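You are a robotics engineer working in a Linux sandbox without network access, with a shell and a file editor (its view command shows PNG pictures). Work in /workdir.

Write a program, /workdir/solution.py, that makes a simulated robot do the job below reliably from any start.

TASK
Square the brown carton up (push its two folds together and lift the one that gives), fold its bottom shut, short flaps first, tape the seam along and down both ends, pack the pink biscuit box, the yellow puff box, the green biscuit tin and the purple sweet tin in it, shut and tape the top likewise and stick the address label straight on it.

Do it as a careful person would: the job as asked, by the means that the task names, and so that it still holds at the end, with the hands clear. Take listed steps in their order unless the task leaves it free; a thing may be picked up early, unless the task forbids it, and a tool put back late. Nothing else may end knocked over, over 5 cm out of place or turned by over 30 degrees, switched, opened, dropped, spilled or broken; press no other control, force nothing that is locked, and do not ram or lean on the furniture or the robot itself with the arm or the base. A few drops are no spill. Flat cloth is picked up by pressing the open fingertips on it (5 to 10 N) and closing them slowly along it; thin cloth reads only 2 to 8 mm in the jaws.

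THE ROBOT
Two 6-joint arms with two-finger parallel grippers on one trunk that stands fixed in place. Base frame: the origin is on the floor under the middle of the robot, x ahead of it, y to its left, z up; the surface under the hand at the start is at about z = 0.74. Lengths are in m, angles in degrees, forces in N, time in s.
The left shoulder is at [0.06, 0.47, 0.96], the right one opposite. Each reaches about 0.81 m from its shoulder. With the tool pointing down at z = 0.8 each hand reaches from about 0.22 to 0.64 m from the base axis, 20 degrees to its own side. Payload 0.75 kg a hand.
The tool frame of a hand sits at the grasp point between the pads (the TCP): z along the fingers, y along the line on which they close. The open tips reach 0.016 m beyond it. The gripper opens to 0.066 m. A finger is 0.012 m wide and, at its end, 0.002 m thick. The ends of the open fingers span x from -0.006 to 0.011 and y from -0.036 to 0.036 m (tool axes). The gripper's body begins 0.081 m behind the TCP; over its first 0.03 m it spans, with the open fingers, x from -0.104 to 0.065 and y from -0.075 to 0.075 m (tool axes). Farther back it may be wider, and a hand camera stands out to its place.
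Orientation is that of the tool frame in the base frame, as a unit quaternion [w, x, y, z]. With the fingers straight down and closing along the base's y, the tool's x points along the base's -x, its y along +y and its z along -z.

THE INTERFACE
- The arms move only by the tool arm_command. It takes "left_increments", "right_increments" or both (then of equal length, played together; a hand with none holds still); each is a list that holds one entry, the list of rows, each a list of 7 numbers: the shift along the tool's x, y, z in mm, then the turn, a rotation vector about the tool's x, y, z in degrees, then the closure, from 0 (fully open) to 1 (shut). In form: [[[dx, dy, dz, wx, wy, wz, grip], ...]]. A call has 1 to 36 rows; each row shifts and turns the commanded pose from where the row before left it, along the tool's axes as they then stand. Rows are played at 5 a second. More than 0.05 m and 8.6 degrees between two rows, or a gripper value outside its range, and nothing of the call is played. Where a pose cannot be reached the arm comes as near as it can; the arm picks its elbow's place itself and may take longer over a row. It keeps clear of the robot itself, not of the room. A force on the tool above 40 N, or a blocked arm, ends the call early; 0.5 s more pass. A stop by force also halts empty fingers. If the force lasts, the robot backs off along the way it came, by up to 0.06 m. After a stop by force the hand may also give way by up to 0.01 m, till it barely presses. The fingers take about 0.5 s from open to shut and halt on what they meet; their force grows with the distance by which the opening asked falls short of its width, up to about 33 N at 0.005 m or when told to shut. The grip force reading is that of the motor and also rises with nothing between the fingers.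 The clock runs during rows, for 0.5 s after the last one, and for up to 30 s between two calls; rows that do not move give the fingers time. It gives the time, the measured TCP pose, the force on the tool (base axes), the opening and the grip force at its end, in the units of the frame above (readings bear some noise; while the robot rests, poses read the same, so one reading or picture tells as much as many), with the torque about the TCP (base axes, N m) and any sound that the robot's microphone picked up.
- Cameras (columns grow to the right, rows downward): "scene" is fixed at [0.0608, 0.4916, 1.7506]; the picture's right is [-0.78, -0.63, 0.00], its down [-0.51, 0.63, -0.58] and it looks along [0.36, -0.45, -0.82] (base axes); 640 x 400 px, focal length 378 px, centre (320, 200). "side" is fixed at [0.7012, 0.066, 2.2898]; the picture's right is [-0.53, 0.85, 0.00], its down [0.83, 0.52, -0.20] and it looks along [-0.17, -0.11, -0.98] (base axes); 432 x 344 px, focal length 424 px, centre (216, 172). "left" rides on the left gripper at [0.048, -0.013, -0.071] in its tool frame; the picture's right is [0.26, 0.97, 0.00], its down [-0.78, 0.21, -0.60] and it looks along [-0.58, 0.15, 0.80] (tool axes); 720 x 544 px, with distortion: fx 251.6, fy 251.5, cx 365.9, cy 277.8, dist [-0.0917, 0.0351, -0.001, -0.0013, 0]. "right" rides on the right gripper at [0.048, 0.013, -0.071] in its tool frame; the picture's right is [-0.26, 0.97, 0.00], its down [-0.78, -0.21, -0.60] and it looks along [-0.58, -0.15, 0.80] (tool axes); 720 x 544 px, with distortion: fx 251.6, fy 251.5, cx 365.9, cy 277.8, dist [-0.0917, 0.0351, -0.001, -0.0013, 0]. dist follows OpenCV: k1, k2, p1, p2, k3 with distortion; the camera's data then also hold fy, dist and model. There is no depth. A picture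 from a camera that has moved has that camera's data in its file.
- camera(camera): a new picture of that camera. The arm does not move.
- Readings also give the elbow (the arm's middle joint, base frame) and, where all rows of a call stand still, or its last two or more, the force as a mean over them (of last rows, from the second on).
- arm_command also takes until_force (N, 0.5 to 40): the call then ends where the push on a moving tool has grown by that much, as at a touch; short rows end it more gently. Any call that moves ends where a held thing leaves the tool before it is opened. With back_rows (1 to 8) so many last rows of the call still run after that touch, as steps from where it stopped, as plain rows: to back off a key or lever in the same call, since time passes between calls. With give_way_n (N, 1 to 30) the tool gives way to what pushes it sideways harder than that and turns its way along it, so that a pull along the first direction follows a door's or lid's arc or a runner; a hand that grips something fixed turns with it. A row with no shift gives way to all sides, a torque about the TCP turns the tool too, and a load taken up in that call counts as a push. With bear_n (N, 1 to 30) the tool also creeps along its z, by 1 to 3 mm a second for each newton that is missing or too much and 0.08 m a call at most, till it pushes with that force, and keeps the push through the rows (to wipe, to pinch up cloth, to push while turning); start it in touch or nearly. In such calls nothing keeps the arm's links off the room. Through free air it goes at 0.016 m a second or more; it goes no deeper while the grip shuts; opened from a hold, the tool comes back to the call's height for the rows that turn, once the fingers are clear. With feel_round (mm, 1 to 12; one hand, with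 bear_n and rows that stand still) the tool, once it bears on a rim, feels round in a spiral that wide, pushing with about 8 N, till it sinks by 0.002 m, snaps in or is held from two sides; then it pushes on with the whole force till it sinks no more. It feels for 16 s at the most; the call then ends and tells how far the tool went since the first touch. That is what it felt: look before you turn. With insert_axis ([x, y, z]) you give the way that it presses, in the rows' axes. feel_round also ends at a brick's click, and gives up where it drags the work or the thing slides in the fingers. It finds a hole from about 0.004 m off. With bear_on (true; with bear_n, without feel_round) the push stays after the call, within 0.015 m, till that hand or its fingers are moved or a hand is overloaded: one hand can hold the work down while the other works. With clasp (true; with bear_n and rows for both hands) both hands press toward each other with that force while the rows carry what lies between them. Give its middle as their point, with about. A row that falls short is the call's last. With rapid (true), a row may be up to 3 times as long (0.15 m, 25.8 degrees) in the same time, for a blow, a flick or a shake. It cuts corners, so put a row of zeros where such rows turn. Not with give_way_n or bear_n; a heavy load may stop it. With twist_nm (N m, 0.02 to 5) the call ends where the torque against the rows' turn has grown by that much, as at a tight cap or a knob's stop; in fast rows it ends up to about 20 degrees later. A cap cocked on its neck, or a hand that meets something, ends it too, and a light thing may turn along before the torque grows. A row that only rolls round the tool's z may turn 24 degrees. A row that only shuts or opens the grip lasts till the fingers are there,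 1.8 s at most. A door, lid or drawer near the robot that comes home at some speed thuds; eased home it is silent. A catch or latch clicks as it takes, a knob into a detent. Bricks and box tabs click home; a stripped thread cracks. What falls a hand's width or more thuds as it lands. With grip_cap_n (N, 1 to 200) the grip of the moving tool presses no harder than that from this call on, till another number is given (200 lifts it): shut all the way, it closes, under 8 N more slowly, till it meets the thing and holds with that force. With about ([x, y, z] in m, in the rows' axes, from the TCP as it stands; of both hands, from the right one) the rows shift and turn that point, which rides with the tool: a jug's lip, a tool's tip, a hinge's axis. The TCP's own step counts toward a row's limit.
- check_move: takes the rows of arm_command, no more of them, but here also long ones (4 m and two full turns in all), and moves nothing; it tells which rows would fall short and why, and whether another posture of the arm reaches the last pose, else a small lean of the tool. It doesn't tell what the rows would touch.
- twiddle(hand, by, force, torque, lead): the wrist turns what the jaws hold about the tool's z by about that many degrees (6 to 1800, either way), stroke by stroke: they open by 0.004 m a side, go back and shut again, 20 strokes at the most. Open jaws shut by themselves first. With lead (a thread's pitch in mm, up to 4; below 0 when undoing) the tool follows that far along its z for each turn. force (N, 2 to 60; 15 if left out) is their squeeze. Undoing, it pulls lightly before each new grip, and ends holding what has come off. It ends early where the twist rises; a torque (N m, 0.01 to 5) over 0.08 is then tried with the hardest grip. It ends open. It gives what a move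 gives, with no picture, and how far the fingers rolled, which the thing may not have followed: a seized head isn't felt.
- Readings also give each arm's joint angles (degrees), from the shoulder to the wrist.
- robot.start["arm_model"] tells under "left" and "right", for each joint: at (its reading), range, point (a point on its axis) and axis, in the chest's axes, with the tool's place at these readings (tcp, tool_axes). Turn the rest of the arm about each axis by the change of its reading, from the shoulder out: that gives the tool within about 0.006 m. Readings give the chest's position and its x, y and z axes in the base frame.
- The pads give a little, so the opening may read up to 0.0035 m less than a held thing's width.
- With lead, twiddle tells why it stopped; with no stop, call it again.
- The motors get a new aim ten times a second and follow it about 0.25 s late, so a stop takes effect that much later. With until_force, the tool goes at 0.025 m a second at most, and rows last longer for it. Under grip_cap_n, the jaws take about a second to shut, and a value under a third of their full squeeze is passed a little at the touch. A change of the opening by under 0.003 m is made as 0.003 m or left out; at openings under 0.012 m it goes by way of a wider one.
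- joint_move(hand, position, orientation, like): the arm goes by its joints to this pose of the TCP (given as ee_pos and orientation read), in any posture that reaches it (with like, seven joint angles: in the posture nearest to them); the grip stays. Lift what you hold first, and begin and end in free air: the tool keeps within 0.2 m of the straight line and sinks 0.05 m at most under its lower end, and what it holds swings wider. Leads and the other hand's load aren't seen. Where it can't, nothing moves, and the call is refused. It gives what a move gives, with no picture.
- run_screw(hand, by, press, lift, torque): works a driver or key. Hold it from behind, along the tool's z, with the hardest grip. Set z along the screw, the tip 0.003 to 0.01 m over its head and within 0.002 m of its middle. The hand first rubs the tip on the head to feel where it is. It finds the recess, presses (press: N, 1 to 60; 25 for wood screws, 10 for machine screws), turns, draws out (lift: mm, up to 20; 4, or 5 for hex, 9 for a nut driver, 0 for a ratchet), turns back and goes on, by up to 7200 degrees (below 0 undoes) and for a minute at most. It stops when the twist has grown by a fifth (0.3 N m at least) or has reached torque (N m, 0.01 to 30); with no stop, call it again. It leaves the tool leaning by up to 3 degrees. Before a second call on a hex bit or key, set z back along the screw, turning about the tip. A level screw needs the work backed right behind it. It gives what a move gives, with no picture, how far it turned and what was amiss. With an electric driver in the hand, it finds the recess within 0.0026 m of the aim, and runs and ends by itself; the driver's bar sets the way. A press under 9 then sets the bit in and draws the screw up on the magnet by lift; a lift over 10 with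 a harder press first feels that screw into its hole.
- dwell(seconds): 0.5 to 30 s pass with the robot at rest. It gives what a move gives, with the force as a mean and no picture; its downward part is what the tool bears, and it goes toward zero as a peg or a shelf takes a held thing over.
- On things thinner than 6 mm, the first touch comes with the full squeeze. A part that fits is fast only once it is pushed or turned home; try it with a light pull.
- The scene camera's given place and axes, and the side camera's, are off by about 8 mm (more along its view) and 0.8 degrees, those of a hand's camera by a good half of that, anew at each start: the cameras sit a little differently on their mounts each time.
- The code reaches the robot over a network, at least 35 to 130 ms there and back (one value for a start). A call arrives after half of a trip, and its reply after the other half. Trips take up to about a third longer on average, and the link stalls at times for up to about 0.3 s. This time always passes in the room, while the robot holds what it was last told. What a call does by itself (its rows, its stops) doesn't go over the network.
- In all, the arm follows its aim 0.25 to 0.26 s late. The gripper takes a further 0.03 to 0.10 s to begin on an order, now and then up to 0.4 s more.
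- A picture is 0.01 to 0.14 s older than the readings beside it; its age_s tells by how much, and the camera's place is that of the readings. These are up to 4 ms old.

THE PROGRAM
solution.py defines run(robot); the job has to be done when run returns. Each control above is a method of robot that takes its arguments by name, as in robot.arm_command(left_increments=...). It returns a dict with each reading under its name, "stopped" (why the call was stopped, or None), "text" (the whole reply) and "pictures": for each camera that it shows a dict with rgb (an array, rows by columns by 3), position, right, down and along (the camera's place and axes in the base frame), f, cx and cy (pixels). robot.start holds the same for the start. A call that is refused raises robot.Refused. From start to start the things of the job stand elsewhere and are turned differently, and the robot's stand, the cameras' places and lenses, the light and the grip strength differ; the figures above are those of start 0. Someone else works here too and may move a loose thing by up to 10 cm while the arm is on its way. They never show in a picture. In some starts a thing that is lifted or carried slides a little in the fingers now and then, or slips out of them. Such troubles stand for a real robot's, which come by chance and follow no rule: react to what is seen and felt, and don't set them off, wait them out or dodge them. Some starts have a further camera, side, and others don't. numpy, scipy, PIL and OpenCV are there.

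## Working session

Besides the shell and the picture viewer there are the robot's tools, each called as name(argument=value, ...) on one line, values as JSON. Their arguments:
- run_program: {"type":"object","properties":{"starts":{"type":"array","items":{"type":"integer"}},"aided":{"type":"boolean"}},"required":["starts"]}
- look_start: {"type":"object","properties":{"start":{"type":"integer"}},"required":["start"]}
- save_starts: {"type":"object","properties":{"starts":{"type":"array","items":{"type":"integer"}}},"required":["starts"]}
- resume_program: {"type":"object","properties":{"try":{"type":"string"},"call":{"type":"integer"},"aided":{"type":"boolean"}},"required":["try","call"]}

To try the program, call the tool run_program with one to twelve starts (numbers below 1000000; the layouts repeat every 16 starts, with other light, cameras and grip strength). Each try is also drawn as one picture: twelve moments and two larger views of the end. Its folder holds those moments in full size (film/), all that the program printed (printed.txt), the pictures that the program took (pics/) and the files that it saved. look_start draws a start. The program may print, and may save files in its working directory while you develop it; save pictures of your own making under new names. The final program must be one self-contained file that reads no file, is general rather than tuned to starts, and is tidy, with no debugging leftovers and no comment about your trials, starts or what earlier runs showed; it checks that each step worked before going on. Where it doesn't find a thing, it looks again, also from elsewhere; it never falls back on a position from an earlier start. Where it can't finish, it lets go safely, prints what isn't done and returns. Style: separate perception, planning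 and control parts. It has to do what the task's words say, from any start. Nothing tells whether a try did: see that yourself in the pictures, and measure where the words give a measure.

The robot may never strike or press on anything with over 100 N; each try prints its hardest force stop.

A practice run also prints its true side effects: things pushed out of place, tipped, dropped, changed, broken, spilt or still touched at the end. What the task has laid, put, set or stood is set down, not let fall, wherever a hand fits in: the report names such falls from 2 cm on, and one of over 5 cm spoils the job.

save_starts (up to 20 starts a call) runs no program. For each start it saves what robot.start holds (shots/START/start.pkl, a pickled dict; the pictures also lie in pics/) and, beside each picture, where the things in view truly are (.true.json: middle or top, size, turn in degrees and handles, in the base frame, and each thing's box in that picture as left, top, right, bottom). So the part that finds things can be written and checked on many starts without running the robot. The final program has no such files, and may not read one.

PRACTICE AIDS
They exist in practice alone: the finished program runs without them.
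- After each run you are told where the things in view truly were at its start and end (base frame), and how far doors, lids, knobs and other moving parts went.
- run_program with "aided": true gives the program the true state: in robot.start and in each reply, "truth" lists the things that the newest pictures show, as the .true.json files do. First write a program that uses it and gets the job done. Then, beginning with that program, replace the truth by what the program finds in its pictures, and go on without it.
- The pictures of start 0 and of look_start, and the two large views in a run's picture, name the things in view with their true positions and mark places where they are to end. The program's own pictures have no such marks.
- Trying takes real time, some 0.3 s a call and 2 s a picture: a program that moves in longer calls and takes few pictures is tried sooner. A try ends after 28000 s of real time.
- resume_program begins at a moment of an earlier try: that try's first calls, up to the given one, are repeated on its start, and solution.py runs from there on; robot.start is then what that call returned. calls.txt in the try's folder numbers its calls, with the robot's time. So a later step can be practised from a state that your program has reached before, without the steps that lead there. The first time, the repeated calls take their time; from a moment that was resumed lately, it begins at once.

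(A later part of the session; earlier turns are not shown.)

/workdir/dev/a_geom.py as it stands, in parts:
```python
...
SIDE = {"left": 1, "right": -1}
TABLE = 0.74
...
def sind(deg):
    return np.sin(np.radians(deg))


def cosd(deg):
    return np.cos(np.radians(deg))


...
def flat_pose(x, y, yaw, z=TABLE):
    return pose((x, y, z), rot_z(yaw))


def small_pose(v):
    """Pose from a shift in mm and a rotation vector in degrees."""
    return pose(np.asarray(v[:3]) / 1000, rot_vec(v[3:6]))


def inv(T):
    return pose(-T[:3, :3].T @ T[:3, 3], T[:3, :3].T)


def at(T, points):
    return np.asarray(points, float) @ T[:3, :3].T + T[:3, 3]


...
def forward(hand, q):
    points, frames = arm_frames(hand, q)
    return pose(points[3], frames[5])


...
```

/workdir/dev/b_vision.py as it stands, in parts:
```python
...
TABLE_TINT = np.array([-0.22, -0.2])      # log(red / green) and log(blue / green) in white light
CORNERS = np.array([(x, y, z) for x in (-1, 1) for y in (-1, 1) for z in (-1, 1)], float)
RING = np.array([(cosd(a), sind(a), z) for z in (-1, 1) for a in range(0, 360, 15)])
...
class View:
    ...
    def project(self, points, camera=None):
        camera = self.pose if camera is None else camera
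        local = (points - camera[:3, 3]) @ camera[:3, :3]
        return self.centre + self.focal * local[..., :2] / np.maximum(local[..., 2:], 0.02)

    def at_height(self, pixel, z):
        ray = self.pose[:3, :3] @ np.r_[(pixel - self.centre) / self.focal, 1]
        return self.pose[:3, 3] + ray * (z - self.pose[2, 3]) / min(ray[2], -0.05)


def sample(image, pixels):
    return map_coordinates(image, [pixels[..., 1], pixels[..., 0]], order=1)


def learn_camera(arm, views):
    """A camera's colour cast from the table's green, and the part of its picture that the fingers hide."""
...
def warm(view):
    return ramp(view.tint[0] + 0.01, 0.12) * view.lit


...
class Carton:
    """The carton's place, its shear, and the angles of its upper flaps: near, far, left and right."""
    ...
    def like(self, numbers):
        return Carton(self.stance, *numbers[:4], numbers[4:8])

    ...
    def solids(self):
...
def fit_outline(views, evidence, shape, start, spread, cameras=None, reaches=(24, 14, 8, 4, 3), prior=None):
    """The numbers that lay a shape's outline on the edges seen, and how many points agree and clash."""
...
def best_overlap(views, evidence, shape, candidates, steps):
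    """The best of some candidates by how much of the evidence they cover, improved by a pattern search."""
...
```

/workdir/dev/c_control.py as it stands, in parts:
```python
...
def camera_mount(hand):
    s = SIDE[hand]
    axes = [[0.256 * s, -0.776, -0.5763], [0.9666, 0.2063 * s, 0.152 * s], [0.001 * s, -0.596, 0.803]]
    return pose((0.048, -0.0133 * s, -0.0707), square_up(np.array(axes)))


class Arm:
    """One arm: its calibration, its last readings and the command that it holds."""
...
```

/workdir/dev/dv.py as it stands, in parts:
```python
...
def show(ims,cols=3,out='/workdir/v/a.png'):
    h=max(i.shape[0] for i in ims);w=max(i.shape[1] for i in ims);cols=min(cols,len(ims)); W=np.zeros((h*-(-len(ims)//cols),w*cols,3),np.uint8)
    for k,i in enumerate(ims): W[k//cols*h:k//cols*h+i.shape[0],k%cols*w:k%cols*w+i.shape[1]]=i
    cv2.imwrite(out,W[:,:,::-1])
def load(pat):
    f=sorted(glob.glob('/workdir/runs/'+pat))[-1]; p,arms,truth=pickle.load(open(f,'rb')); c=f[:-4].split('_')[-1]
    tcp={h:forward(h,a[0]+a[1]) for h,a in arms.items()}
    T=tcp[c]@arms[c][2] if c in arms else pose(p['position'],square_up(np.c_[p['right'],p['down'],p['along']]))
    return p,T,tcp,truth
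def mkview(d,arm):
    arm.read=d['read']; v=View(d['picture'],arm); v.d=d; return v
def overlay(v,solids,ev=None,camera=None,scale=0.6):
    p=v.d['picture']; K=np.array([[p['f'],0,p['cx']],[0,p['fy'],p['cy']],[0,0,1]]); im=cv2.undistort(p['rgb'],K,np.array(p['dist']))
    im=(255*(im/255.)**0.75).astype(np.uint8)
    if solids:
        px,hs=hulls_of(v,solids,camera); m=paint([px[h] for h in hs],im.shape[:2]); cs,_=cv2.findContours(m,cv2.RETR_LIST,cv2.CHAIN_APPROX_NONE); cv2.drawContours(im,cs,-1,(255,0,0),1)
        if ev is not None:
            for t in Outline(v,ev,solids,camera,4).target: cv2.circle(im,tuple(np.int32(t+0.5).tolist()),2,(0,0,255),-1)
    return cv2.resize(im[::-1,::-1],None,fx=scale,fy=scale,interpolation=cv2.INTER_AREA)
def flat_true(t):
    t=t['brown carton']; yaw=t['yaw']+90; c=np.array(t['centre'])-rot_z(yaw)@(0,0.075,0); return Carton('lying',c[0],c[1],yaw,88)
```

```bash
cd /workdir/runs; for n in 013 015 017 034 035 038 049; do echo "#### $n"; python3 - <<EOF
s=open('${n}_start2/solution.py').read()
i=s.rfind('def experiment')
j=s.rfind('def vee')
print(s[min(i,j) if j>0 else i:])
EOF
done; ls | tr '\n' ' '
```

```text
#### 013
def experiment(b):
    restore(b,'../007_start2/state_low.pkl')
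    L,R=b.arms['left'],b.arms['right']
    Rl=tool(-90,25); Rr=tool(90,25); C=(-0.003,0,0.017)
    def press(f,d=(0,1,0)): d=unit(d); R.push=f*d; L.push=-f*d
    Tl=cp((0.45,0.155,0.7455),Rl,C)
    b.move(0.02,left=Tl,right=cp((0.45,-0.215,0.7455),Rr,C)); status(b,'pre')
    press(4); b.hold(4,left=0,right=0); status(b,'p4')
    d=(0,1,-0.09)
    press(4,d); b.move(0.04,left=Tl,right=cp((0.45,-0.213,0.778),Rr,C)); status(b,'lift')
    for f in (7,10,12,14,16,18):
        press(f,d); b.hold(5,left=0,right=0); status(b,f'p{f}'); snap(b,f'c{f}',['scene'])
        if ang(b,'right wall')>8: break
    save(b,'pop')
    press(3); b.hold(5,left=0,right=0); status(b,'p3'); snap(b,'p3'); save(b,'p3')
    def arc(t,r=0.150,R=Rr,d=0.010): return cp((0.45,-0.065-r*cosd(t)-0.0035*sind(t),0.7435+r*sind(t)-d),R,C)
    last=15
    for t,f in ((30,2),(50,1)):
        press(f); b.move(0.05,left=Tl,right=[arc(a) for a in np.linspace(last,t,5)[1:]]); last=t; status(b,f'a{t}'); snap(b,f'a{t}',['scene'])
    save(b,'a50')
    press(0)
    b.move(0.05,left=[shifted(Tl,(0,0.005,0.012)),cp((0.45,0.162,0.765),tool(-90,52),C)],right=[arc(55),arc(65,R=tool(90,50))]); last=65; status(b,'tilt'); snap(b,'tilt')
    Rr=tool(90,60)
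    for t in (90,100,110):
        b.move(0.05,right=[arc(a,R=Rr) for a in np.linspace(last,t,5)[1:]]); last=t; status(b,f'a{t}'); snap(b,f'a{t}',['scene']); save(b,f'a{t}')
        b.move(0.05,right=[arc(a,R=Rr) for a in np.linspace(last,t-35,5)[1:]]); last=t-35; snap(b,f'r{t}',['scene'])
        b.robot.dwell(seconds=5); snap(b,f'w{t}',['scene']); save(b,f'r{t}')
        if ang(b,'left wall')>88: break

#### 015
def vee(t,y0,x=0.449,w=0.04,tilt=25,up=0.0):
    R=tool(90,tilt,90)
    if R[0,0]>0: R=tool(90,tilt,-90)
    P=np.array([x,y0-0.15*cosd(t),0.7435+0.15*sind(t)]); u=np.array([0,cosd(tilt),sind(tilt)])
    n=np.array([0,-sind(t),-cosd(t)]) if t>90-tilt else -u
    rhs=[x,P[2]+0.0035+up-w/2*u[2],0.0035+P@n+w/2*u@n]
    M=np.linalg.solve(np.array([X,Z,n]),rhs)
    return cp(M,R,(0.0025,0,0.017))
def experiment(b):
    restore(b,'../014_start2/state_free.pkl')
    L,R=b.arms['left'],b.arms['right']
    y0=-0.057; C=(0.008,0,0.017)
    Tl=cp((0.449,0.166,0.7455),tool(-90,20,180),C)
    b.swing(left=shifted(L.goal,(0,-0.02,0.08)),right=shifted(R.goal,(0,0.03,0.03)))
    q=inverse('left',shifted(Tl,(0,0.005,0.09)),L.aim); log(q,L.aim)
    b.swing(left=q,right=inverse('right',shifted(vee(26,y0),(0,-0.025,0.05)),R.aim),grips={'right':closure(0.04)})
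    b.move(0.06,left=[shifted(Tl,(0,0.005,0.01)),Tl],right=[shifted(vee(26,y0),(0,-0.015,0.008)),vee(26,y0,up=0.008)]); status(b,'at'); snap(b,'at',['scene','right']); save(b,'at')
    last=26
    for t,up,fy,fz in ((45,0.006,3,-1),(60,0.003,3,-2),(72,0,4,-8)):
        R.push=np.array([0,fy,fz]); L.push=np.array([0,-2,0])
        b.move(0.05,left=Tl,right=[vee(a,y0,up=up) for a in np.linspace(last,t,5)[1:]]); last=t; status(b,f'a{t}'); snap(b,f'a{t}')
    save(b,'a72')
    R.push=np.array([0,5,-13]); b.hold(3,right=R.grip); L.push=np.zeros(3)
    b.move(0.05,left=shifted(Tl,(0,0.02,0.02))); b.move(0.15,left=shifted(Tl,(0,0.12,0.15))); status(b,'alone'); snap(b,'alone')
    for t,fy,fz in ((90,3,-10),(105,2,-7),(120,1,-5),(135,0,-4),(150,0,-3)):
        R.push=np.array([0,fy,fz])
        b.move(0.05,right=[vee(a,y0) for a in np.linspace(last,t,5)[1:]]); last=t; status(b,f'a{t}',['right']); snap(b,f'a{t}'); save(b,f'a{t}')
    R.push=np.zeros(3)
    for t in (120,90,70):
        b.move(0.05,right=[vee(a,y0,up=0.004) for a in np.linspace(last,t,5)[1:]]) if t>70 else b.move(0.05,right=shifted(R.goal,(0,-0.08,0.02))); last=t; snap(b,f'r{t}')
    b.robot.dwell(seconds=10); snap(b,'w'); save(b,'free')

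#### 017
def vee(t,y0,x=0.449,w=0.04,tilt=25,up=0.0):
    R=tool(90,tilt,90)
    if R[0,0]>0: R=tool(90,tilt,-90)
    P=np.array([x,y0-0.15*cosd(t),0.7435+0.15*sind(t)]); u=np.array([0,cosd(tilt),sind(tilt)])
    n=np.array([0,-sind(t),-cosd(t)]) if t>90-tilt else -u
    rhs=[x,P[2]+0.0035+up-w/2*u[2],0.0035+P@n+w/2*u@n]
    M=np.linalg.solve(np.array([X,Z,n]),rhs)
    return cp(M,R,(0.0025,0,0.017))
def experiment(b):
    restore(b,'../015_start2/state_at.pkl')
    L,R=b.arms['left'],b.arms['right']
    y0=-0.06-0.07; C=(0.008,0,0.017)
    Tl=cp((0.449,0.164-0.07,0.7455),tool(-90,20,180),C)
    b.move(0.06,right=shifted(vee(26,y0,up=0.008),(0,-0.003,0)))
    b.move(0.04,left=Tl); snap(b,'pushed')
    y0=b.robot.truth['brown carton']['centre'][1]-0.11
    Tl=cp((0.449,y0+0.224,0.760),tool(-90,53),(-0.003,0,0.017))
    b.move(0.15,left=shifted(L.goal,(0,0.01,0.12))); b.swing(left=inverse('left',shifted(Tl,(0,0.005,0.10)),np.array([19,22,103,65,55,-111])))
    b.move(0.08,left=[shifted(Tl,(0,0.004,0.005)),Tl],right=vee(26,y0,up=0.008)); status(b,'at')
    b.move(0.03,left=shifted(Tl,(0,0,-0.008))); Tl0=L.goal; status(b,'low'); save(b,'at')
    last=26
    for t,up,fy,fz in ((60,0.003,3,-2),(80,0,4,-4),(93,0,4,-10)):
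        R.push=np.array([0,fy,fz]); L.push=np.array([0,-2,0])
        b.move(0.05,left=Tl0,right=[vee(a,y0,up=up) for a in np.linspace(last,t,7)[1:]]); last=t; status(b,f'a{t}'); snap(b,f'a{t}')
    save(b,'a94')
    R.push=np.array([0,3,-13]); b.hold(3,right=R.grip); L.push=np.zeros(3)
    b.move(0.05,left=shifted(Tl,(0,0.02,0.01))); b.move(0.15,left=shifted(Tl,(0,0.18,0.12))); status(b,'alone'); snap(b,'alone')
    if ang(b,'left wall')<85: return
    for t,fy,fz in ((105,2,-10),(120,1,-6),(135,0,-4),(150,0,-3)):
        R.push=np.array([0,fy,fz])
        b.move(0.05,right=[vee(a,y0) for a in np.linspace(last,t,5)[1:]]); last=t; status(b,f'a{t}',['right']); snap(b,f'a{t}'); save(b,f'a{t}')
    R.push=np.zeros(3)
    for t in (120,90,70):
        b.move(0.05,right=[vee(a,y0,up=0.004) for a in np.linspace(last,t,5)[1:]]) if t>70 else b.move(0.05,right=shifted(R.goal,(0,-0.08,0.02))); last=t; snap(b,f'r{t}')
    b.robot.dwell(seconds=10); snap(b,'w'); save(b,'free')

#### 034
def experiment(b):
    restore(b,'../017_start2/state_a135.pkl'); L,R=b.arms['left'],b.arms['right']
    R.push=np.zeros(3); T=R.goal
    for d in ((0,-0.015,0.03),(0,-0.04,0.05),(0,-0.07,0.07),(0,-0.11,0.09)):
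        b.move(0.04,right=shifted(T,d)); status(b,'up',['right']); snap(b,'up')
    b.robot.dwell(seconds=10); snap(b,'wait'); save(b,'free')

#### 035
def experiment(b):
    restore(b,'../034_start2/state_free.pkl'); L,R=b.arms['left'],b.arms['right']
    c=(ctr(b)+ctr(b,'back wall'))/2; th=ang(b,'left wall'); log(c,th)
    K0=pose(c,np.c_[Y,Z,X]); back=pose((0,0,-0.075))
    def G(h,th): return pose((SIDE[h]*0.11,0,0),rot_z(90-th))@pose((SIDE[h]*0.002,0.005,-0.1195+0.04),np.c_[Y,Z,X].T@tool(0,58))
    near={'left':[68,31,107,-78,51,127],'right':[66,27,116,-84,49,132]}
    b.move(0.15,left=shifted(L.goal,(0,0,0.08)))
    b.swing(grips={'left':0,'right':0},**{h:inverse(h,shifted(K0@G(h,th)@back,(0,0.04*SIDE[h],0.09)),np.array(near[h])) for h in SIDE})
    b.move(0.12,**{h:K0@G(h,th)@back for h in SIDE}); b.move(0.08,**{h:K0@G(h,th) for h in SIDE})
    b.hold(3,left=SHUT,right=SHUT); status(b,'pinch'); snap(b,'pinch')
    x,y=c[:2]
    Ks=[pose((x+(0.37-x)*a/90,y,0.74+0.012+0.1235*sind(a)+0.0785*cosd(a)),rot_y(a)@K0[:3,:3]) for a in range(0,91,10)]
    b.move(0.1,**{h:[K@G(h,88) for K in Ks+[shifted(Ks[-1],(0,0,-0.012))]] for h in SIDE}); status(b,'down'); snap(b,'down')
    b.hold(3,left=closure(0.03),right=closure(0.03))
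    b.move(0.1,**{h:pose(b.arms[h].goal[:3,3]+[-0.01,0,0.065],tool(180,10,180)) for h in SIDE}); snap(b,'free'); save(b,'stands')
    F={h:hinge(b,h+' bottom flap') for h in SIDE}
    def P(h,a,r=0.05,tilt=20,off=0.0035,roll=180):
        return cp(onflap(F[h],a,r,off=off),tool(heading(F[h][:3,0]),tilt,roll),(-0.003,0,0.017))
    for h in SIDE: log(h,inverse(h,P(h,0),b.arms[h].aim),inverse(h,P(h,90),b.arms[h].aim))
    b.swing(grips={'left':0,'right':0},**{h:inverse(h,P(h,0,0.10,off=0.03),b.arms[h].aim) for h in SIDE})
    b.move(0.1,**{h:P(h,0,off=0.015) for h in SIDE}); last=0
    for a in (30,60,90):
        b.move(0.05,**{h:[P(h,t) for t in np.linspace(last,a,4)] for h in SIDE}); last=a; status(b,f'a{a}'); snap(b,f'a{a}')
    save(b,'a90',F=F)
    for a in (105,120,135):
        b.move(0.04,**{h:[P(h,t,r=0.04) for t in np.linspace(last,a,3)] for h in SIDE}); last=a; status(b,f'a{a}'); snap(b,f'a{a}')
    b.move(0.05,**{h:[P(h,t) for t in (110,90,60,40)] for h in SIDE}); snap(b,'rel',['scene','left']); save(b,'rel',F=F)

#### 038
def experiment(b):
    restore(b,'../035_start2/state_stands.pkl'); L,R=b.arms['left'],b.arms['right']
    c=(ctr(b)+ctr(b,'back wall'))/2; S=pose((c[0],c[1],0.9085)); log(c)
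    Rt=tool(0,15,0)
    def tip(h,v,z,w=0.066):
        s=SIDE[h]; return S@finger((0.022,s*(0.11-v),z),Rt,w,-s*Y)
    def short(h,a,r=0.045,off=0.0035): return tip(h,r*sind(a)-off*cosd(a),r*cosd(a)+off*sind(a))
    b.swing(grips={'left':0,'right':0},**{h:inverse(h,short(h,0,0.11,off=0.035),(40,10,90,0,70,40)) for h in SIDE})
    b.move(0.1,**{h:short(h,0,0.055,off=0.02) for h in SIDE}); last=0
    for a,f in ((40,(3,0)),(80,(1,2))):
        for h in SIDE: b.arms[h].push=np.array([0,-SIDE[h]*f[0],-f[1]])
        b.move(0.05,**{h:[short(h,t,0.047) for t in np.linspace(last,a,5)] for h in SIDE}); last=a; status(b,f'a{a}'); snap(b,f'a{a}')
    for h in SIDE: b.arms[h].push=np.array([0,0,-3.])
    b.move(0.05,**{h:[tip(h,0.045,-0.01),tip(h,0.04,-0.03)] for h in SIDE}); status(b,'down'); snap(b,'down'); save(b,'down',S=S)
    for h in SIDE: b.arms[h].push=np.array([0,0,-0.])
    for ws in ((0.058,0.05,0.04,0.03),(0.024,0.018,0.018),(0.012,0.012)):
        b.play({h:b.arms[h].joints_along([tip(h,max(w-0.004,0) if w<0.04 else 0.038,-0.03,w) for w in ws]) for h in SIDE},{h:[closure(w) for w in ws] for h in SIDE}); status(b,f'w{ws[-1]}'); snap(b,f'w{ws[-1]*1000:.0f}')
    save(b,'pinched',S=S)
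    ws=(0.03,0.05,0.066,0.066)
    b.play({h:b.arms[h].joints_along([tip(h,w-0.008,-0.03,w) for w in ws]) for h in SIDE},{h:[closure(w) for w in ws] for h in SIDE})
    b.move(0.1,**{h:tip(h,0.055,0.10) for h in SIDE}); snap(b,'rel'); b.hold(10,left=0); snap(b,'rel2'); save(b,'rel',S=S)

#### 049
def experiment(b):
    S=restore(b,'../038_start2/state_down.pkl')['S']; L,R=b.arms['left'],b.arms['right']; S=shifted(S,(0,0,0.004)); L.synced=R.synced=True
    b.press(left=0,right=0); ws=[closure(w) for w in (0.05,0.036,0.024,0.016,0.011,0.011)]
    b.hold(6,left=ws,right=ws); status(b,'pinch'); snap(b,'pinch')
    S2=flat_pose(0.425,-0.035,40,0.9125); rel={h:inv(S)@b.arms[h].goal for h in SIDE}
    way=[shifted(blend(S,S2,t),(0,0,0.012)) for t in np.linspace(0,1,6)]+[S2]
    b.move(0.08,**{h:[W@rel[h] for W in way] for h in SIDE}); status(b,'moved'); snap(b,'moved'); S=S2
    b.hold(4,left=0,right=0)
    b.move(0.1,**{h:[S@over_short_wall(h,0.05,0.01),within_reach(h,S@over_short_wall(h,0.03,0.11))] for h in SIDE}); b.resync(*SIDE); snap(b,'short'); save(b,'short',S=S)
    S=carton_true(b,0.9125); log(S)
    b.swing(grips={'left':closure(0.002),'right':closure(0.002)},**{h:inverse(h,within_reach(h,S@on_long_flap(h,0,0.105,0.025)),b.arms[h].aim) for h in SIDE}); log(L.aim,R.aim)
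    b.move(0.1,**{h:S@on_long_flap(h,0,0.055,0.022) for h in SIDE}); last=0
    for a,f in ((40,(5,2)),(70,(2,5)),(92,(0,8))):
        b.press(**{h:S[:3,:3]@(-SIDE[h]*f[0],0,-f[1]) for h in SIDE})
        b.move(0.05,**{h:[S@on_long_flap(h,t) for t in np.linspace(last,a,5)] for h in SIDE}); last=a; status(b,f'a{a}'); snap(b,f'a{a}')
    b.press(left=0,right=0)
    b.move(0.1,**{h:[S@on_long_flap(h,60),S@on_long_flap(h,35),S@shifted(on_long_flap(h,35),(0,0.05*SIDE[h],0.06))] for h in SIDE}); snap(b,'rel'); save(b,'long',S=S)
    S=carton_true(b,0.9125)
    b.move(0.15,left=S@astride_seam(0.08),right=shifted(R.goal,(-0.05,-0.12,0)),grips={'left':0})
    b.move(0.05,left=S@astride_seam(0.03)); b.press(left=-12*Z); b.move(0.05,left=S@astride_seam(0.0)); status(b,'held'); snap(b,'held')
    G=flat_pose(0.46,-0.37,10,0.769); T=G@GUN_GRASP; G=about(T[:3,3],rot_z(-12))@G; T=G@GUN_GRASP
    goto(b,'right',shifted(T,(0,0,0.2)),near=(10,10,100,0,70,-170),grip=closure(0.045)); b.move(0.1,right=[shifted(T,(0,0,0.02)),T]); status(b,'at',['right'])
    b.hold(5,right=SHUT); G=shifted(G,(-0.05,0,0)); b.move(0.05,right=G@GUN_GRASP)
    R.load=(0.25,np.zeros(3)); b.move(0.1,right=gun_raising(G)); status(b,'up'); log(R.aim)
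    R.load=GUN_LOAD; b.move(0.1,right=shifted(R.goal,(0,0,0.15))); S=carton_true(b,0.9125)
    goto(b,'right',S@with_roller(0,-0.15,0.04,-45),near=(20,20,100,-40,-50,40)); b.move(0.12,right=S@with_roller(0,-0.14,-0.06,-72)); snap(b,'ready'); save(b,'ready',S=S)
    log('gun-model',((gun_true(b)-R.pose@inv(GUN_GRASP))[:3,3]*1000).round(1))

002_start2 003_start2 004_start10 004_start12 004_start2 004_start3 005_start2 006_start2 006_start5 007_start2 008_start2 009_start2 010_start2 011_start2 012_start2 013_start2 014_start2 015_start2 016_start2 017_start2 018_start2 019_start2 020_start2 021_start2 022_start2 023_start2 024_start2 025_start2 026_start2 027_start2 028_start2 029_start2 030_start2 031_start2 032_start2 033_start2 034_start2 035_start2 036_start2 037_start2 038_start2 039_start2 040_start2 041_start2 042_start2 043_start2 044_start2 045_start2 046_start2 047_start2 048_start2 049_start2 050_start2 051_start2 052_start2 053_start2 054_start2 055_start2 056_start2 057_start2 058_start2 059_start2 060_start2 061_start2 062_start2 063_start2 064_start2 065_start2 066_start2 067_start2 068_start2 069_start2 070_start2 071_start2 072_start2 073_start2 074_start2 076_start0 076_start11 076_start4 076_start5 076_start7 076_start9 dry 
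```

View /workdir/start0/pics/000_scene.png

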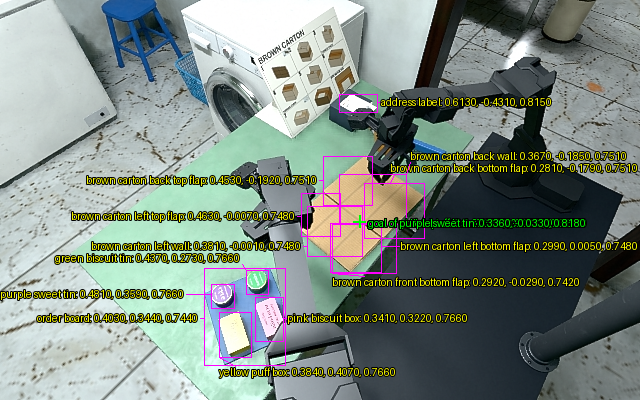

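```bash
cd /workdir; cat dev/e14.py; cat /tmp/gen.py; python3 - <<'E'
import json,numpy as np
for s in range(16):
    T={}
    for c in ('scene','side','left','right'):
        try: j=json.load(open(f'/workdir/shots/{s}/pics/000_{c}.true.json'))
        except: continue
        for t in (j if isinstance(j,list) else j.get('things',j.get('truth'))): T[t['name']]=t
    if s==0: print(list(T))
    f=lambda n:(('%.2f,%.2f,%4d'%(*T[n]['centre'][:2],T[n]['yaw'])) if n in T else '-').ljust(16)
    print(s,*[f(n) for n in ('brown carton','blue tape gun','address label','pink biscuit box','yellow puff box','green biscuit tin','purple sweet tin')])
E
```

```text
POSES={'left': [[51, 18, 100, 58, 60, 28], [56, 36, 79, 50, 43, 38], [50, 44, 59, 43, 90, 53], [54, 30, 77, 10, 99, -20], [58, 45, 48, -39, 99, -61], [47, 34, 71, -32, 67, -86], [45, 27, 87, -29, 30, -117], [53, 50, 51, -9, 34, -160], [67, 29, 94, -55, 67, -29], [40, 46, 55, -164, -39, 21], [50, 44, 59, -137, -90, -127], [57, 52, 49, 138, -58, 46], [53, 40, 74, 144, -23, 55], [61, 31, 78, 129, -70, 90], [51, 42, 55, 154, -95, 117], [41, 48, 60, 42, 33, 164]], 'right': [[38, 14, 107, 40, 76, -4], [44, 46, 63, 35, 104, 2], [66, 25, 94, -41, 88, -25], [52, 49, 51, -38, 92, -84], [64, 48, 58, -45, 48, -155], [36, 35, 74, -14, 35, -150], [43, 18, 102, -59, 30, -84], [51, 34, 82, -124, -47, -102], [57, 40, 60, -153, -90, -110], [37, 35, 76, -164, -24, 6], [66, 31, 85, 159, -21, -6], [50, 43, 55, 148, -49, 30], [42, 39, 65, 161, -93, 102], [62, 20, 101, 124, -66, 119], [55, 28, 97, 65, 35, 36], [54, 38, 75, 11, 29, 164]]}
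def peer(b,hand,target,dist,R): return pose(np.asarray(target)-R@(b.arms[hand].mount[:3,3]+dist*unit((-0.25,0,1))),R)
def experiment(b):
    D=[]; park=np.array([20,0,100,0,80,20.])
    def shot(h,tag):
        b.hold(1,**{h:OPEN}); p=b.robot.camera(camera=h)['pictures'][h]
        D.append(dict(hand=h,tag=tag,picture=p,read=b.arms[h].read.copy(),lean=b.arms[h].lean.copy(),truth=dict(b.robot.truth)))
    for h in SIDE: b.place(h,forward(h,park))
    for h in SIDE:
        shot(h,'park')
        for q in POSES[h]: b.swing(**{h:np.array(q,float)}); shot(h,'cal')
        b.swing(**{h:park})
    T=b.robot.truth
    for n,az in (('pink biscuit box',None),('yellow puff box',None),('green biscuit tin',0),('purple sweet tin',-30)):
        t=T[n]; az=wrap(t['yaw']+40,180)-40 if az is None else az
        goto(b,'left',within_reach('left',peer(b,'left',t['centre'],0.19,tool(az,0)))); shot('left',n)
    b.swing(left=park)
    if 'blue tape gun' in T:
        for az in (10,-30):
            goto(b,'right',peer(b,'right',at(gun_true(b),(-0.03,0,0)),0.25,tool(az,0))); shot('right','gun')
    for tilt,dist in ((25,0.2),(35,0.16)):
        goto(b,'right',within_reach('right',peer(b,'right',T['address label']['centre'],dist,tool(0,tilt)))); shot('right','label')
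    b.swing(right=park)
    pickle.dump(D,open('data.pkl','wb')); log('done')
exec(open('/workdir/dev/dv.py').read())
HP=np.array([(x,y,0.017) for x in(-0.003,0.008) for y in(-0.036,0.036)]+[(x,y,-0.081) for x in(-0.03,0.03) for y in(-0.075,0.075)]+[(-0.115,y,z) for y in(-0.03,0.03) for z in(-0.089,-0.15)]+[(0.065,0,-0.07)])
def low(h,q): return at(forward(h,q),HP)[:,2].min()
def ok(h,q):
    if room_in_joints(q)<9: return False
    (p0,p1,p2,p3),_=arm_frames(h,q); P=at(forward(h,q),HP)
    return p2[2]>0.95 and P[:,2].min()>0.86 and P[:,0].max()<0.62 and P[:,0].min()>0.2 and np.linalg.norm(p2-p0)<0.575 and p2[0]>0.17 and np.hypot(*(p2-p0)[:2])>0.2 and (P[:,1]*SIDE[h]).min()>-0.12
rng=np.random.default_rng(1); out={}
for h in SIDE:
    C=[]
    while len(C)<500:
        R=tool(rng.uniform(-180,180),rng.uniform(0,50),rng.uniform(-180,180)); m=camera_mount(h)
        d=R@m[:3,:3]@unit((rng.uniform(-0.3,0.3),rng.uniform(0.35,0.6),1))
        if d[2]>-0.75: continue
        T=pose(np.array((0.40,-0.03,0.75))-d*rng.uniform(0.22,0.34)-R@m[:3,3],R)
        for near in ((0,0,90,0,80,0),(0,0,90,0,-500,0)):
            q=inverse(h,T,np.array(near,float))
            if ok(h,q) and abs(q[4])>15: C.append(q)
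    C=np.array(C); W=np.array([3,3,2,1,2,0.7]); sel=[0]
    while len(sel)<16: sel.append(np.min([np.linalg.norm((C-C[i])*W,axis=1) for i in sel],0).argmax())
    q=np.array([20,0,100,0,80,20.]); left=list(sel); path=[]
    def lowest(a,b): return min(low(h,a+(b-a)*t) for t in np.linspace(0,1,15))
    def far(a,b): return max(at(forward(h,a+(b-a)*t),HP)[:,0].max() for t in np.linspace(0,1,15))
    while left:
        i=min(left,key=lambda i:np.abs(C[i]-q).sum()+1e4*max(0,0.845-lowest(q,C[i]))+1e4*max(0,far(q,C[i])-0.68)); left.remove(i); print(h,C[i].round(),round(lowest(q,C[i]),3),round(far(q,C[i]),2)); q=C[i]; path.append(q.round().astype(int).tolist())
    print(lowest(q,np.array([20,0,100,0,80,20.])))
    out[h]=path
pickle.dump(out,open('/tmp/calposes.pkl','wb'))
print(forward('left',np.array([20,0,100,0,80,20.])))
['brown carton', 'pink biscuit box', 'brown carton inside', 'yellow puff box', 'green biscuit tin', 'purple sweet tin', 'address label', 'brown carton left bottom flap', 'brown carton front bottom flap', 'brown carton left wall', 'brown carton back bottom flap', 'brown carton back wall', 'order board', 'brown carton left top flap', 'brown carton front top flap', 'brown carton back top flap']
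0 0.38,-0.04, -94  -                0.61,-0.43, -90  0.34,0.32, -27   0.38,0.41, -27   0.44,0.27, -27   0.48,0.36, -27  
1 0.48,0.00, -82   -                0.67,-0.30, -92  0.49,0.38, 162   0.47,0.29, 162   0.39,0.41, 162   0.36,0.32, 162  
2 0.45,0.04, -90   -                0.65,-0.34, -90  0.37,0.39, -90   0.47,0.39, -90   0.37,0.28, -90   0.47,0.28, -90  
3 0.46,0.08, -90   -                0.67,-0.43, -98  0.49,0.30,  55   0.41,0.36,  55   0.56,0.39,  55   0.48,0.45,  55  
4 0.50,0.04,-128   -                0.66,-0.33, -89  0.50,0.39, 125   0.42,0.33, 125   0.44,0.47, 125   0.36,0.42, 125  
5 0.36,0.01, -92   -                0.57,-0.33, -89  0.35,0.36, -81   0.44,0.37, -81   0.36,0.25, -81   0.46,0.27, -81  
6 0.47,0.01,-116   -                0.67,-0.36, -92  0.49,0.28,  33   0.44,0.36,  33   0.58,0.34,  33   0.53,0.42,  33  
7 0.31,0.06, -63   -                0.57,-0.42, -97  0.46,0.38, 152   0.41,0.29, 152   0.36,0.43, 152   0.32,0.34, 152  
8 0.34,0.03, -60   -                0.56,-0.34, -89  0.29,0.35,   0   0.29,0.45,   0   0.40,0.35,   0   0.40,0.45,   0  
9 0.40,0.11,-117   -                0.56,-0.33, -85  0.43,0.44, 173   0.42,0.34, 173   0.33,0.45, 173   0.32,0.35, 173  
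10 0.45,0.04, -90   -                0.65,-0.34, -90  0.36,0.34, -11   0.37,0.44, -11   0.46,0.32, -11   0.48,0.42, -11  
11 0.40,-0.09, -82  -                0.57,-0.40, -90  0.44,0.29,  80   0.35,0.30,  80   0.46,0.39,  80   0.36,0.41,  80  
12 0.42,-0.00, -90  -                0.62,-0.40, -93  0.32,0.37, -38   0.38,0.45, -38   0.40,0.31, -38   0.46,0.38, -38  
13 0.44,-0.03,-121  -                0.62,-0.41, -88  0.42,0.46,-158   0.46,0.37,-158   0.32,0.42,-158   0.36,0.33,-158  
14 0.43,0.02, -81   -                0.67,-0.38, -92  0.41,0.40,-103   0.51,0.38,-103   0.39,0.29,-103   0.48,0.27,-103  
15 0.48,0.01,-100   -                0.67,-0.48, -92  0.38,0.38, -80   0.47,0.39, -80   0.39,0.27, -80   0.49,0.29, -80  
```

```bash
cd /workdir; cat > /tmp/v1.py <<'E'
exec(open('/workdir/dev/dv.py').read())
ims=[]
for s in (0,4,5,7,9,11):
    D=pickle.load(open(f'/workdir/runs/076_start{s}/data.pkl','rb')); arms={h:Arm(h) for h in SIDE}
    for tag in ('green biscuit tin','gun','label'):
        d=[d for d in D if d['tag']==tag]
        if d: ims.append(overlay(mkview(d[0],arms[d[0]['hand']]),None,scale=0.45)[60:])
        else: ims.append(np.zeros((10,10,3),np.uint8))
show(ims,6)
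E
python3 /tmp/v1.py
```

```text
(no output)
```

View /workdir/v/a.png

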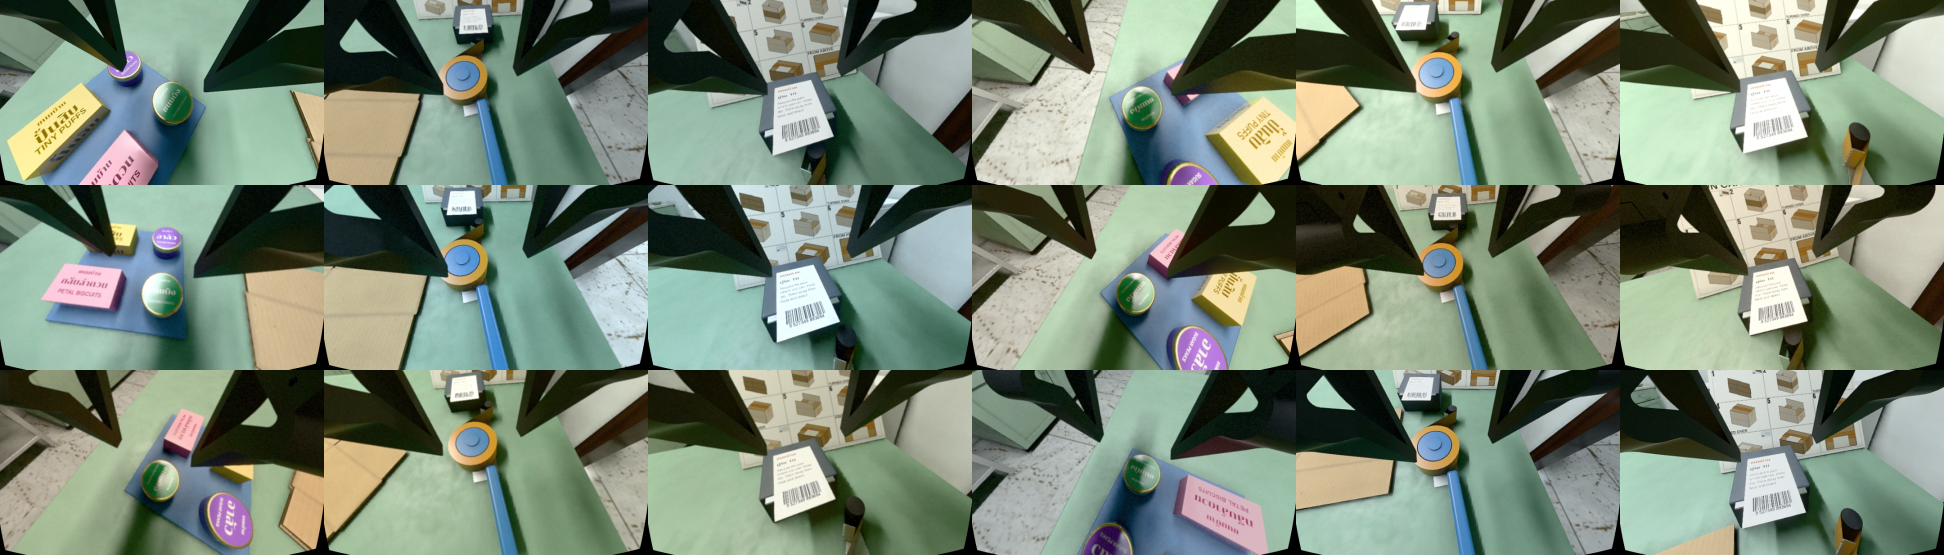

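```bash
cd /workdir; python3 - <<'E'
s=open('dev/b_vision.py').read()
s+='''

def blobs(view, evidence, z, count=3):
    """Where the largest patches of evidence lie on the table, if they are at a height z."""
    mask = cv2.morphologyEx(np.uint8(evidence > 0.3), cv2.MORPH_OPEN, np.ones((3, 3)))
    _, _, stats, centres = cv2.connectedComponentsWithStats(cv2.morphologyEx(mask, cv2.MORPH_CLOSE, np.ones((7, 7))))
    places = [view.at_height(centres[k], z)[:2] for k in 1 + np.argsort(-stats[1:, 4]) if stats[k, 4] > 60]
    return [p for p in places if np.all((p > WORK_AREA[0]) & (p < WORK_AREA[1]))][:count]


def fits_well(agree, clash, least=40):
    return agree >= least and clash <= 0.3 * agree


def calibrate(views):
    """Find both arms' joint offsets and camera mounts from views of the flat carton, and return that carton."""
    arms = list(dict.fromkeys(view.arm for view in views))
    for arm in arms:
        learn_camera(arm, [view for view in views if view.arm is arm])
    evidence = [warm(view) for view in views]
    flat = Carton("lying", 0, 0, 0, FLAT)

    def shape(numbers):
        return flat.like(numbers).solids()

    def cameras(numbers):
        errors = dict(zip(arms, numbers[8:].reshape(-1, 12)))
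        mounts = {arm: camera_mount(arm.hand) @ small_pose(errors[arm][6:]) for arm in arms}
        return [forward(v.arm.hand, v.read + errors[v.arm][:6]) @ mounts[v.arm] for v in views]

    places = [p for view, image in zip(views, evidence) for p in blobs(view, image, TABLE, 1)]
    if not places:
        return None
    candidates = [(*np.median(places, axis=0), yaw, *flat.numbers[3:]) for yaw in range(-90, 90, 15)]
    rough = best_overlap(views, evidence, shape, candidates, (0.02, 0.02, 6, 0, 0, 0, 0, 0))
    numbers, agree, clash = fit_outline(
        views, evidence, shape, np.r_[rough, np.zeros(12 * len(arms))],
        np.r_[0.04, 0.04, 8, np.zeros(5), np.tile(CALIBRATION_SPREAD, len(arms))], cameras, (50, 36, 24, 14, 8, 6, 4, 3))
    if not fits_well(agree, 2 * clash, 30 * len(views)):
        return None
    for arm, errors in zip(arms, numbers[8:].reshape(-1, 12)):
        arm.offsets, arm.mount = errors[:6], camera_mount(arm.hand) @ small_pose(errors[6:])
    return flat.like(numbers)
'''
s=s.replace('''CORNERS = np''','''FLAT = 88.0                               # shear of the flat carton
WORK_AREA = np.array([(0.1, -0.7), (0.85, 0.7)])
CALIBRATION_SPREAD = (0.7, 1, 1, 2.5, 2.5, 2.5, 3, 3, 5, 0.4, 0.4, 0.4)     # joints (degrees), mount (mm, degrees)
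CORNERS = np''',1)
open('dev/b_vision.py','w').write(s)
E
cat > /tmp/c2.py <<'E'
exec(open('/workdir/dev/dv.py').read())
import time
out={}
for s in (0,4,5,7,9,11):
    D=pickle.load(open(f'/workdir/runs/076_start{s}/data.pkl','rb')); arms={h:Arm(h) for h in SIDE}
    views=[mkview(d,arms[d['hand']]) for d in D if d['tag']=='cal']
    flat=flat_true(D[-1]['truth']); t0=time.time(); c=calibrate(views)
    print(s,((c.numbers-flat.numbers)[:3]*[1000,1000,1]).round(1),round(time.time()-t0,1),[a.offsets.round(1) for a in arms.values()],[(inv(camera_mount(h))@a.mount)[:3,3]*1000 for h,a in arms.items()])
    out[s]={h:dict(offsets=a.offsets,mount=a.mount,cast=a.cast,blind=a.blind) for h,a in arms.items()}
pickle.dump(out,open('/workdir/dev/cals.pkl','wb'))
E
python3 /tmp/c2.py
cat >> dev/dv.py <<'E'
def data(s):
    D=pickle.load(open(f'/workdir/runs/076_start{s}/data.pkl','rb')); arms={h:Arm(h) for h in SIDE}; C=pickle.load(open('/workdir/dev/cals.pkl','rb'))[s]
    for h in arms: arms[h].__dict__.update(C[h])
    return D,arms
E
cat > /tmp/c3.py <<'E'
exec(open('/workdir/dev/dv.py').read())
rng=np.random.default_rng(0); S={}
for s in (0,4,5,7,9,11):
    D,arms=data(s); T=D[-1]['truth']
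    def fr(n,z): t=T[n]; return flat_pose(*t['centre'][:2],t['yaw'],z)
    def rect(a,b): return np.c_[rng.uniform(-a,a,300),rng.uniform(-b,b,300),np.zeros(300)]
    def ring(a,b): r=rng.uniform(a,b,300); t=rng.uniform(0,360,300); return np.c_[r*cosd(t),r*sind(t),0*r]
    P={'pink':('L',at(fr('pink biscuit box',0.784),rect(.038,.02))),'yellow':('L',at(fr('yellow puff box',0.784),rect(.038,.02))),'green':('L',at(fr('green biscuit tin',0.785),ring(0,.02))),'purple':('L',at(fr('purple sweet tin',0.785),ring(0,.02))),
       'board':('L',at(fr('order board',0.748),rect(.012,.012))),'label':('label',at(fr('address label',0.815),rect(.03,.05))),
       'handle':('gun',at(fr('blue tape gun',0.78),rect(.05,.005)+(-0.09,-0.018,0))),'hub':('gun',at(fr('blue tape gun',0.798),ring(0,.025)+(0.033,0.0075,0))),'roll':('gun',at(fr('blue tape gun',0.798),ring(.043,.049)+(0.033,0.0075,0))),
       'table':('gun',at(fr('blue tape gun',0.74),rect(.04,.03)+(-0.09,-0.08,0))),'card':('cal',at(fr('brown carton',0.747),rect(.06,.06)))}
    for d in D:
        v=mkview(d,arms[d['hand']]); t=v.tint
        for n,(tag,p) in P.items():
            if d['tag']==tag or (tag=='L' and (' box' in d['tag'] or ' tin' in d['tag'])):
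                u=v.project(p); ok=sample(v.lit,u)>0.9
                S.setdefault(n,{}).setdefault(s,[]).append(np.c_[sample(t[0],u),sample(t[1],u),sample(v.light,u)][ok])
for n in S:
    print(n.ljust(7),*['%5.2f %5.2f %3d|'%tuple(np.median(np.vstack(S[n][s]),0)) for s in S[n]],' p10/90',*np.percentile(np.vstack([x for s in S[n] for x in S[n][s]]),[10,90],0).T.round(2))
E
python3 /tmp/c3.py
```

```text
0 [-3.3 -1.5 -0.3] 2.4 [array([-0.8,  0.1,  0.1,  2.1,  0.6, -4.9]), array([-0.3,  0.2,  0.2,  0.3,  0.8, -1.1])] [array([2.288, 1.055, 5.855]), array([-2.457,  6.325, -4.982])]
4 [-4.8 -0.8  0.2] 2.4 [array([ 0.7,  0.4,  0. , -1.8,  0.2, -5.9]), array([ 0.1,  0.1, -0.1, -0.4,  1.6, -3.7])] [array([0.527, 2.275, 6.16 ]), array([-0.355,  1.169,  4.533])]
5 [-0.2 -3.2 -0.3] 2.3 [array([ 0.2,  0.1, -0.3,  0.3, -0.6,  0.5]), array([ 0.2, -0. ,  0.3, -1.3, -0. ,  0.4])] [array([-4.78 , -0.17 ,  9.031]), array([4.414, 1.519, 3.491])]
7 [ 6.2 -1.4  0.4] 2.3 [array([-1. , -0.1,  0. ,  2.6, -1. , -0.2]), array([-0.3,  0.3, -0.5,  0.2, -0.2,  2.3])] [array([-0.263,  1.814,  0.766]), array([  2.275,   3.684, -10.237])]
9 [ 4.  -1.   0.2] 2.4 [array([-1.3, -0.1,  0.4,  3.1, -0.7,  3.4]), array([-1.5, -0.4,  0.2,  4. , -0.6, -6.9])] [array([-2.474,  6.376, -2.058]), array([-2.02 , -2.938,  2.288])]
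11 [-0.2 -1.1 -0.2] 2.6 [array([-0.3,  0.1, -0.2,  1.3, -0.1, -0.2]), array([ 0.6,  0.6, -0.7, -1.7,  0.6, -1.8])] [array([ 3.417,  1.993, -8.549]), array([-0.933,  2.222, -1.582])]
card     0.20 -0.36 142|  0.17 -0.34 201|  0.20 -0.36 151|  0.19 -0.37 154|  0.19 -0.37 158|  0.18 -0.35 159|  p10/90 [0.17 0.22] [-0.47 -0.34] [100.84 193.84]
pink     0.36  0.07 190|  0.23  0.05 216|  0.44  0.09 182|  0.27  0.07 203|  0.32  0.08 193|  0.31  0.04 186|  p10/90 [0.21 0.55] [0.02 0.13] [102.51 225.79]
yellow   0.13 -0.57 190|  0.12 -0.61 185|  0.14 -0.63 203|  0.12 -0.59 183|  0.12 -0.58 179|  0.13 -0.69 172|  p10/90 [0.07 0.17] [-1.71 -0.34] [ 94.36 217.56]
green   -0.63 -0.44 117| -0.37 -0.36 116| -0.32 -0.28 163| -0.31 -0.26 174| -0.34 -0.29 163| -0.41 -0.34 163|  p10/90 [-0.95 -0.1 ] [-0.55 -0.12] [ 84.59 213.25]
purple   0.31  0.50 149|  0.16  0.29 181|  0.26  0.40 183|  0.21  0.37 170|  0.26  0.45 150|  0.13  0.24 170|  p10/90 [0.09 0.48] [0.1  0.77] [119.28 222.27]
board   -0.25  0.22 126| -0.25  0.22 159| -0.23  0.23 135| -0.23  0.22 140| -0.26  0.25 108| -0.26  0.22 149|  p10/90 [-0.42 -0.21] [0.2 0.3] [ 84.43 166.66]
handle  -0.79  0.39 114| -0.64  0.38 139| -0.78  0.39 122| -0.65  0.40 109| -0.78  0.42 103| -0.69  0.38 120|  p10/90 [-0.89 -0.49] [0.34 0.42] [102.94 142.1 ]
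hub     -0.45  0.32 126| -0.42  0.31 156| -0.51  0.34 137| -0.46  0.35 121| -0.53  0.38 107| -0.44  0.32 136|  p10/90 [-0.67 -0.33] [0.29 0.39] [100.99 156.62]
roll     0.39 -1.01 129|  0.36 -0.98 160|  0.41 -1.15 126|  0.37 -1.18 125|  0.38 -1.18 125|  0.38 -0.99 134|  p10/90 [0.27 0.41] [-1.45 -0.4 ] [114.18 178.87]
table   -0.27 -0.22 118| -0.25 -0.22 150| -0.26 -0.21 124| -0.26 -0.24 113| -0.26 -0.24 108| -0.27 -0.22 123|  p10/90 [-0.28 -0.24] [-0.25 -0.21] [104.12 146.88]
label    0.02 -0.06 221| -0.01 -0.01 242|  0.03 -0.11 248| -0.05 -0.00 251| -0.00 -0.02 241|  0.01 -0.06 227|  p10/90 [-0.05  0.03] [-0.1   0.01] [179.09 254.8 ]
```

```bash
cd /workdir; cat > /tmp/c4.py <<'E'
exec(open('/workdir/dev/dv.py').read())
ims=[]
for s in (0,4,5,7,9,11):
    D,arms=data(s)
    for h in SIDE:
        vs=[mkview(d,arms[h]) for d in D if d['hand']==h]; m=np.percentile([v.light for v in vs],75,axis=0); im=np.repeat(np.clip(m*1.5,0,255).astype(np.uint8)[...,None],3,2)
        crops=[]
        for y in (-0.0335,0.0335):
            u=vs[0].project(np.array([(-0.003,y,0.017),(0.008,y,0.017)]),arms[h].mount); c=np.int32(u.mean(0)); cr=cv2.resize(im[c[1]-30:c[1]+30,c[0]-30:c[0]+30],None,fx=2.5,fy=2.5,interpolation=cv2.INTER_CUBIC)
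            for p in u: cv2.circle(cr,tuple(np.int32((p-c+30.5)*2.5).tolist()),3,(255,0,0),-1)
            crops.append(cr)
        ims.append(np.hstack(crops))
show(ims,4)
E
python3 /tmp/c4.py
```

```text
(no output)
```

View /workdir/v/a.png

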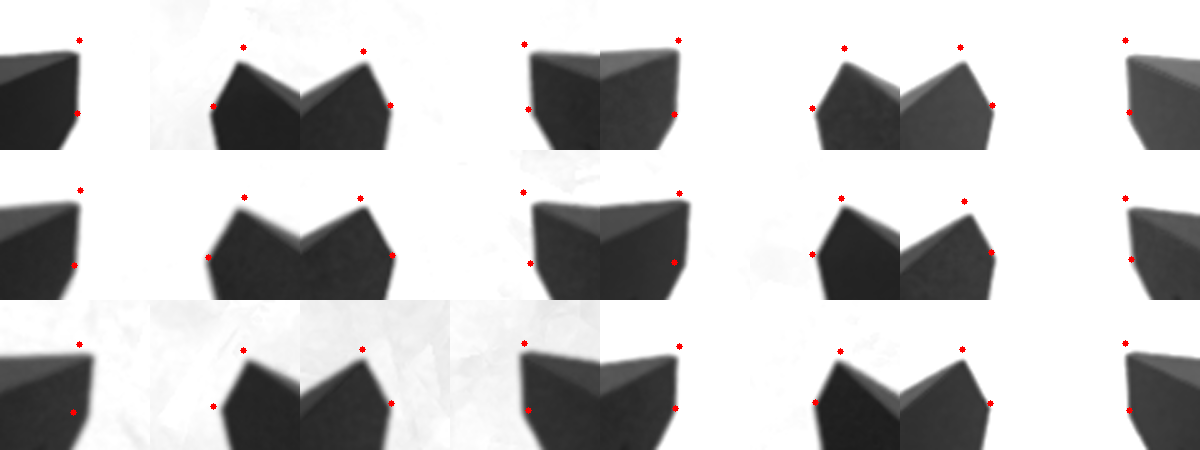

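```bash
cd /workdir; cat > /tmp/c5.py <<'E'
exec(open('/workdir/dev/dv.py').read())
ims=[]
g=np.arange(-0.045,0.045,0.0006); G=np.stack([*np.meshgrid(g,g),np.zeros((len(g),len(g)))],-1)
for k in range(3):
  for s in (0,4,5,7,9,11):
    D,arms=data(s); T=D[-1]['truth']
    for n in ('green biscuit tin','purple sweet tin'):
        d=[d for d in D if d['tag']==n][0]; v=mkview(d,arms['left']); u=v.project(G+(*T[n]['centre'][:2],0.785))
        if k==0:
            p=d['picture']; K=np.array([[p['f'],0,p['cx']],[0,p['fy'],p['cy']],[0,0,1]]); im=cv2.undistort(p['rgb'],K,np.array(p['dist'])); ims.append(np.stack([sample(im[...,c],u) for c in range(3)],-1))
        else:
            t=v.tint; e=sample(t[0]-t[1] if k==1 else -t[1],u); ims.append(np.repeat(np.uint8(np.clip(e*200+60,0,255))[...,None],3,2))
show(ims,12)
E
python3 /tmp/c5.py
```

```text
(no output)
```

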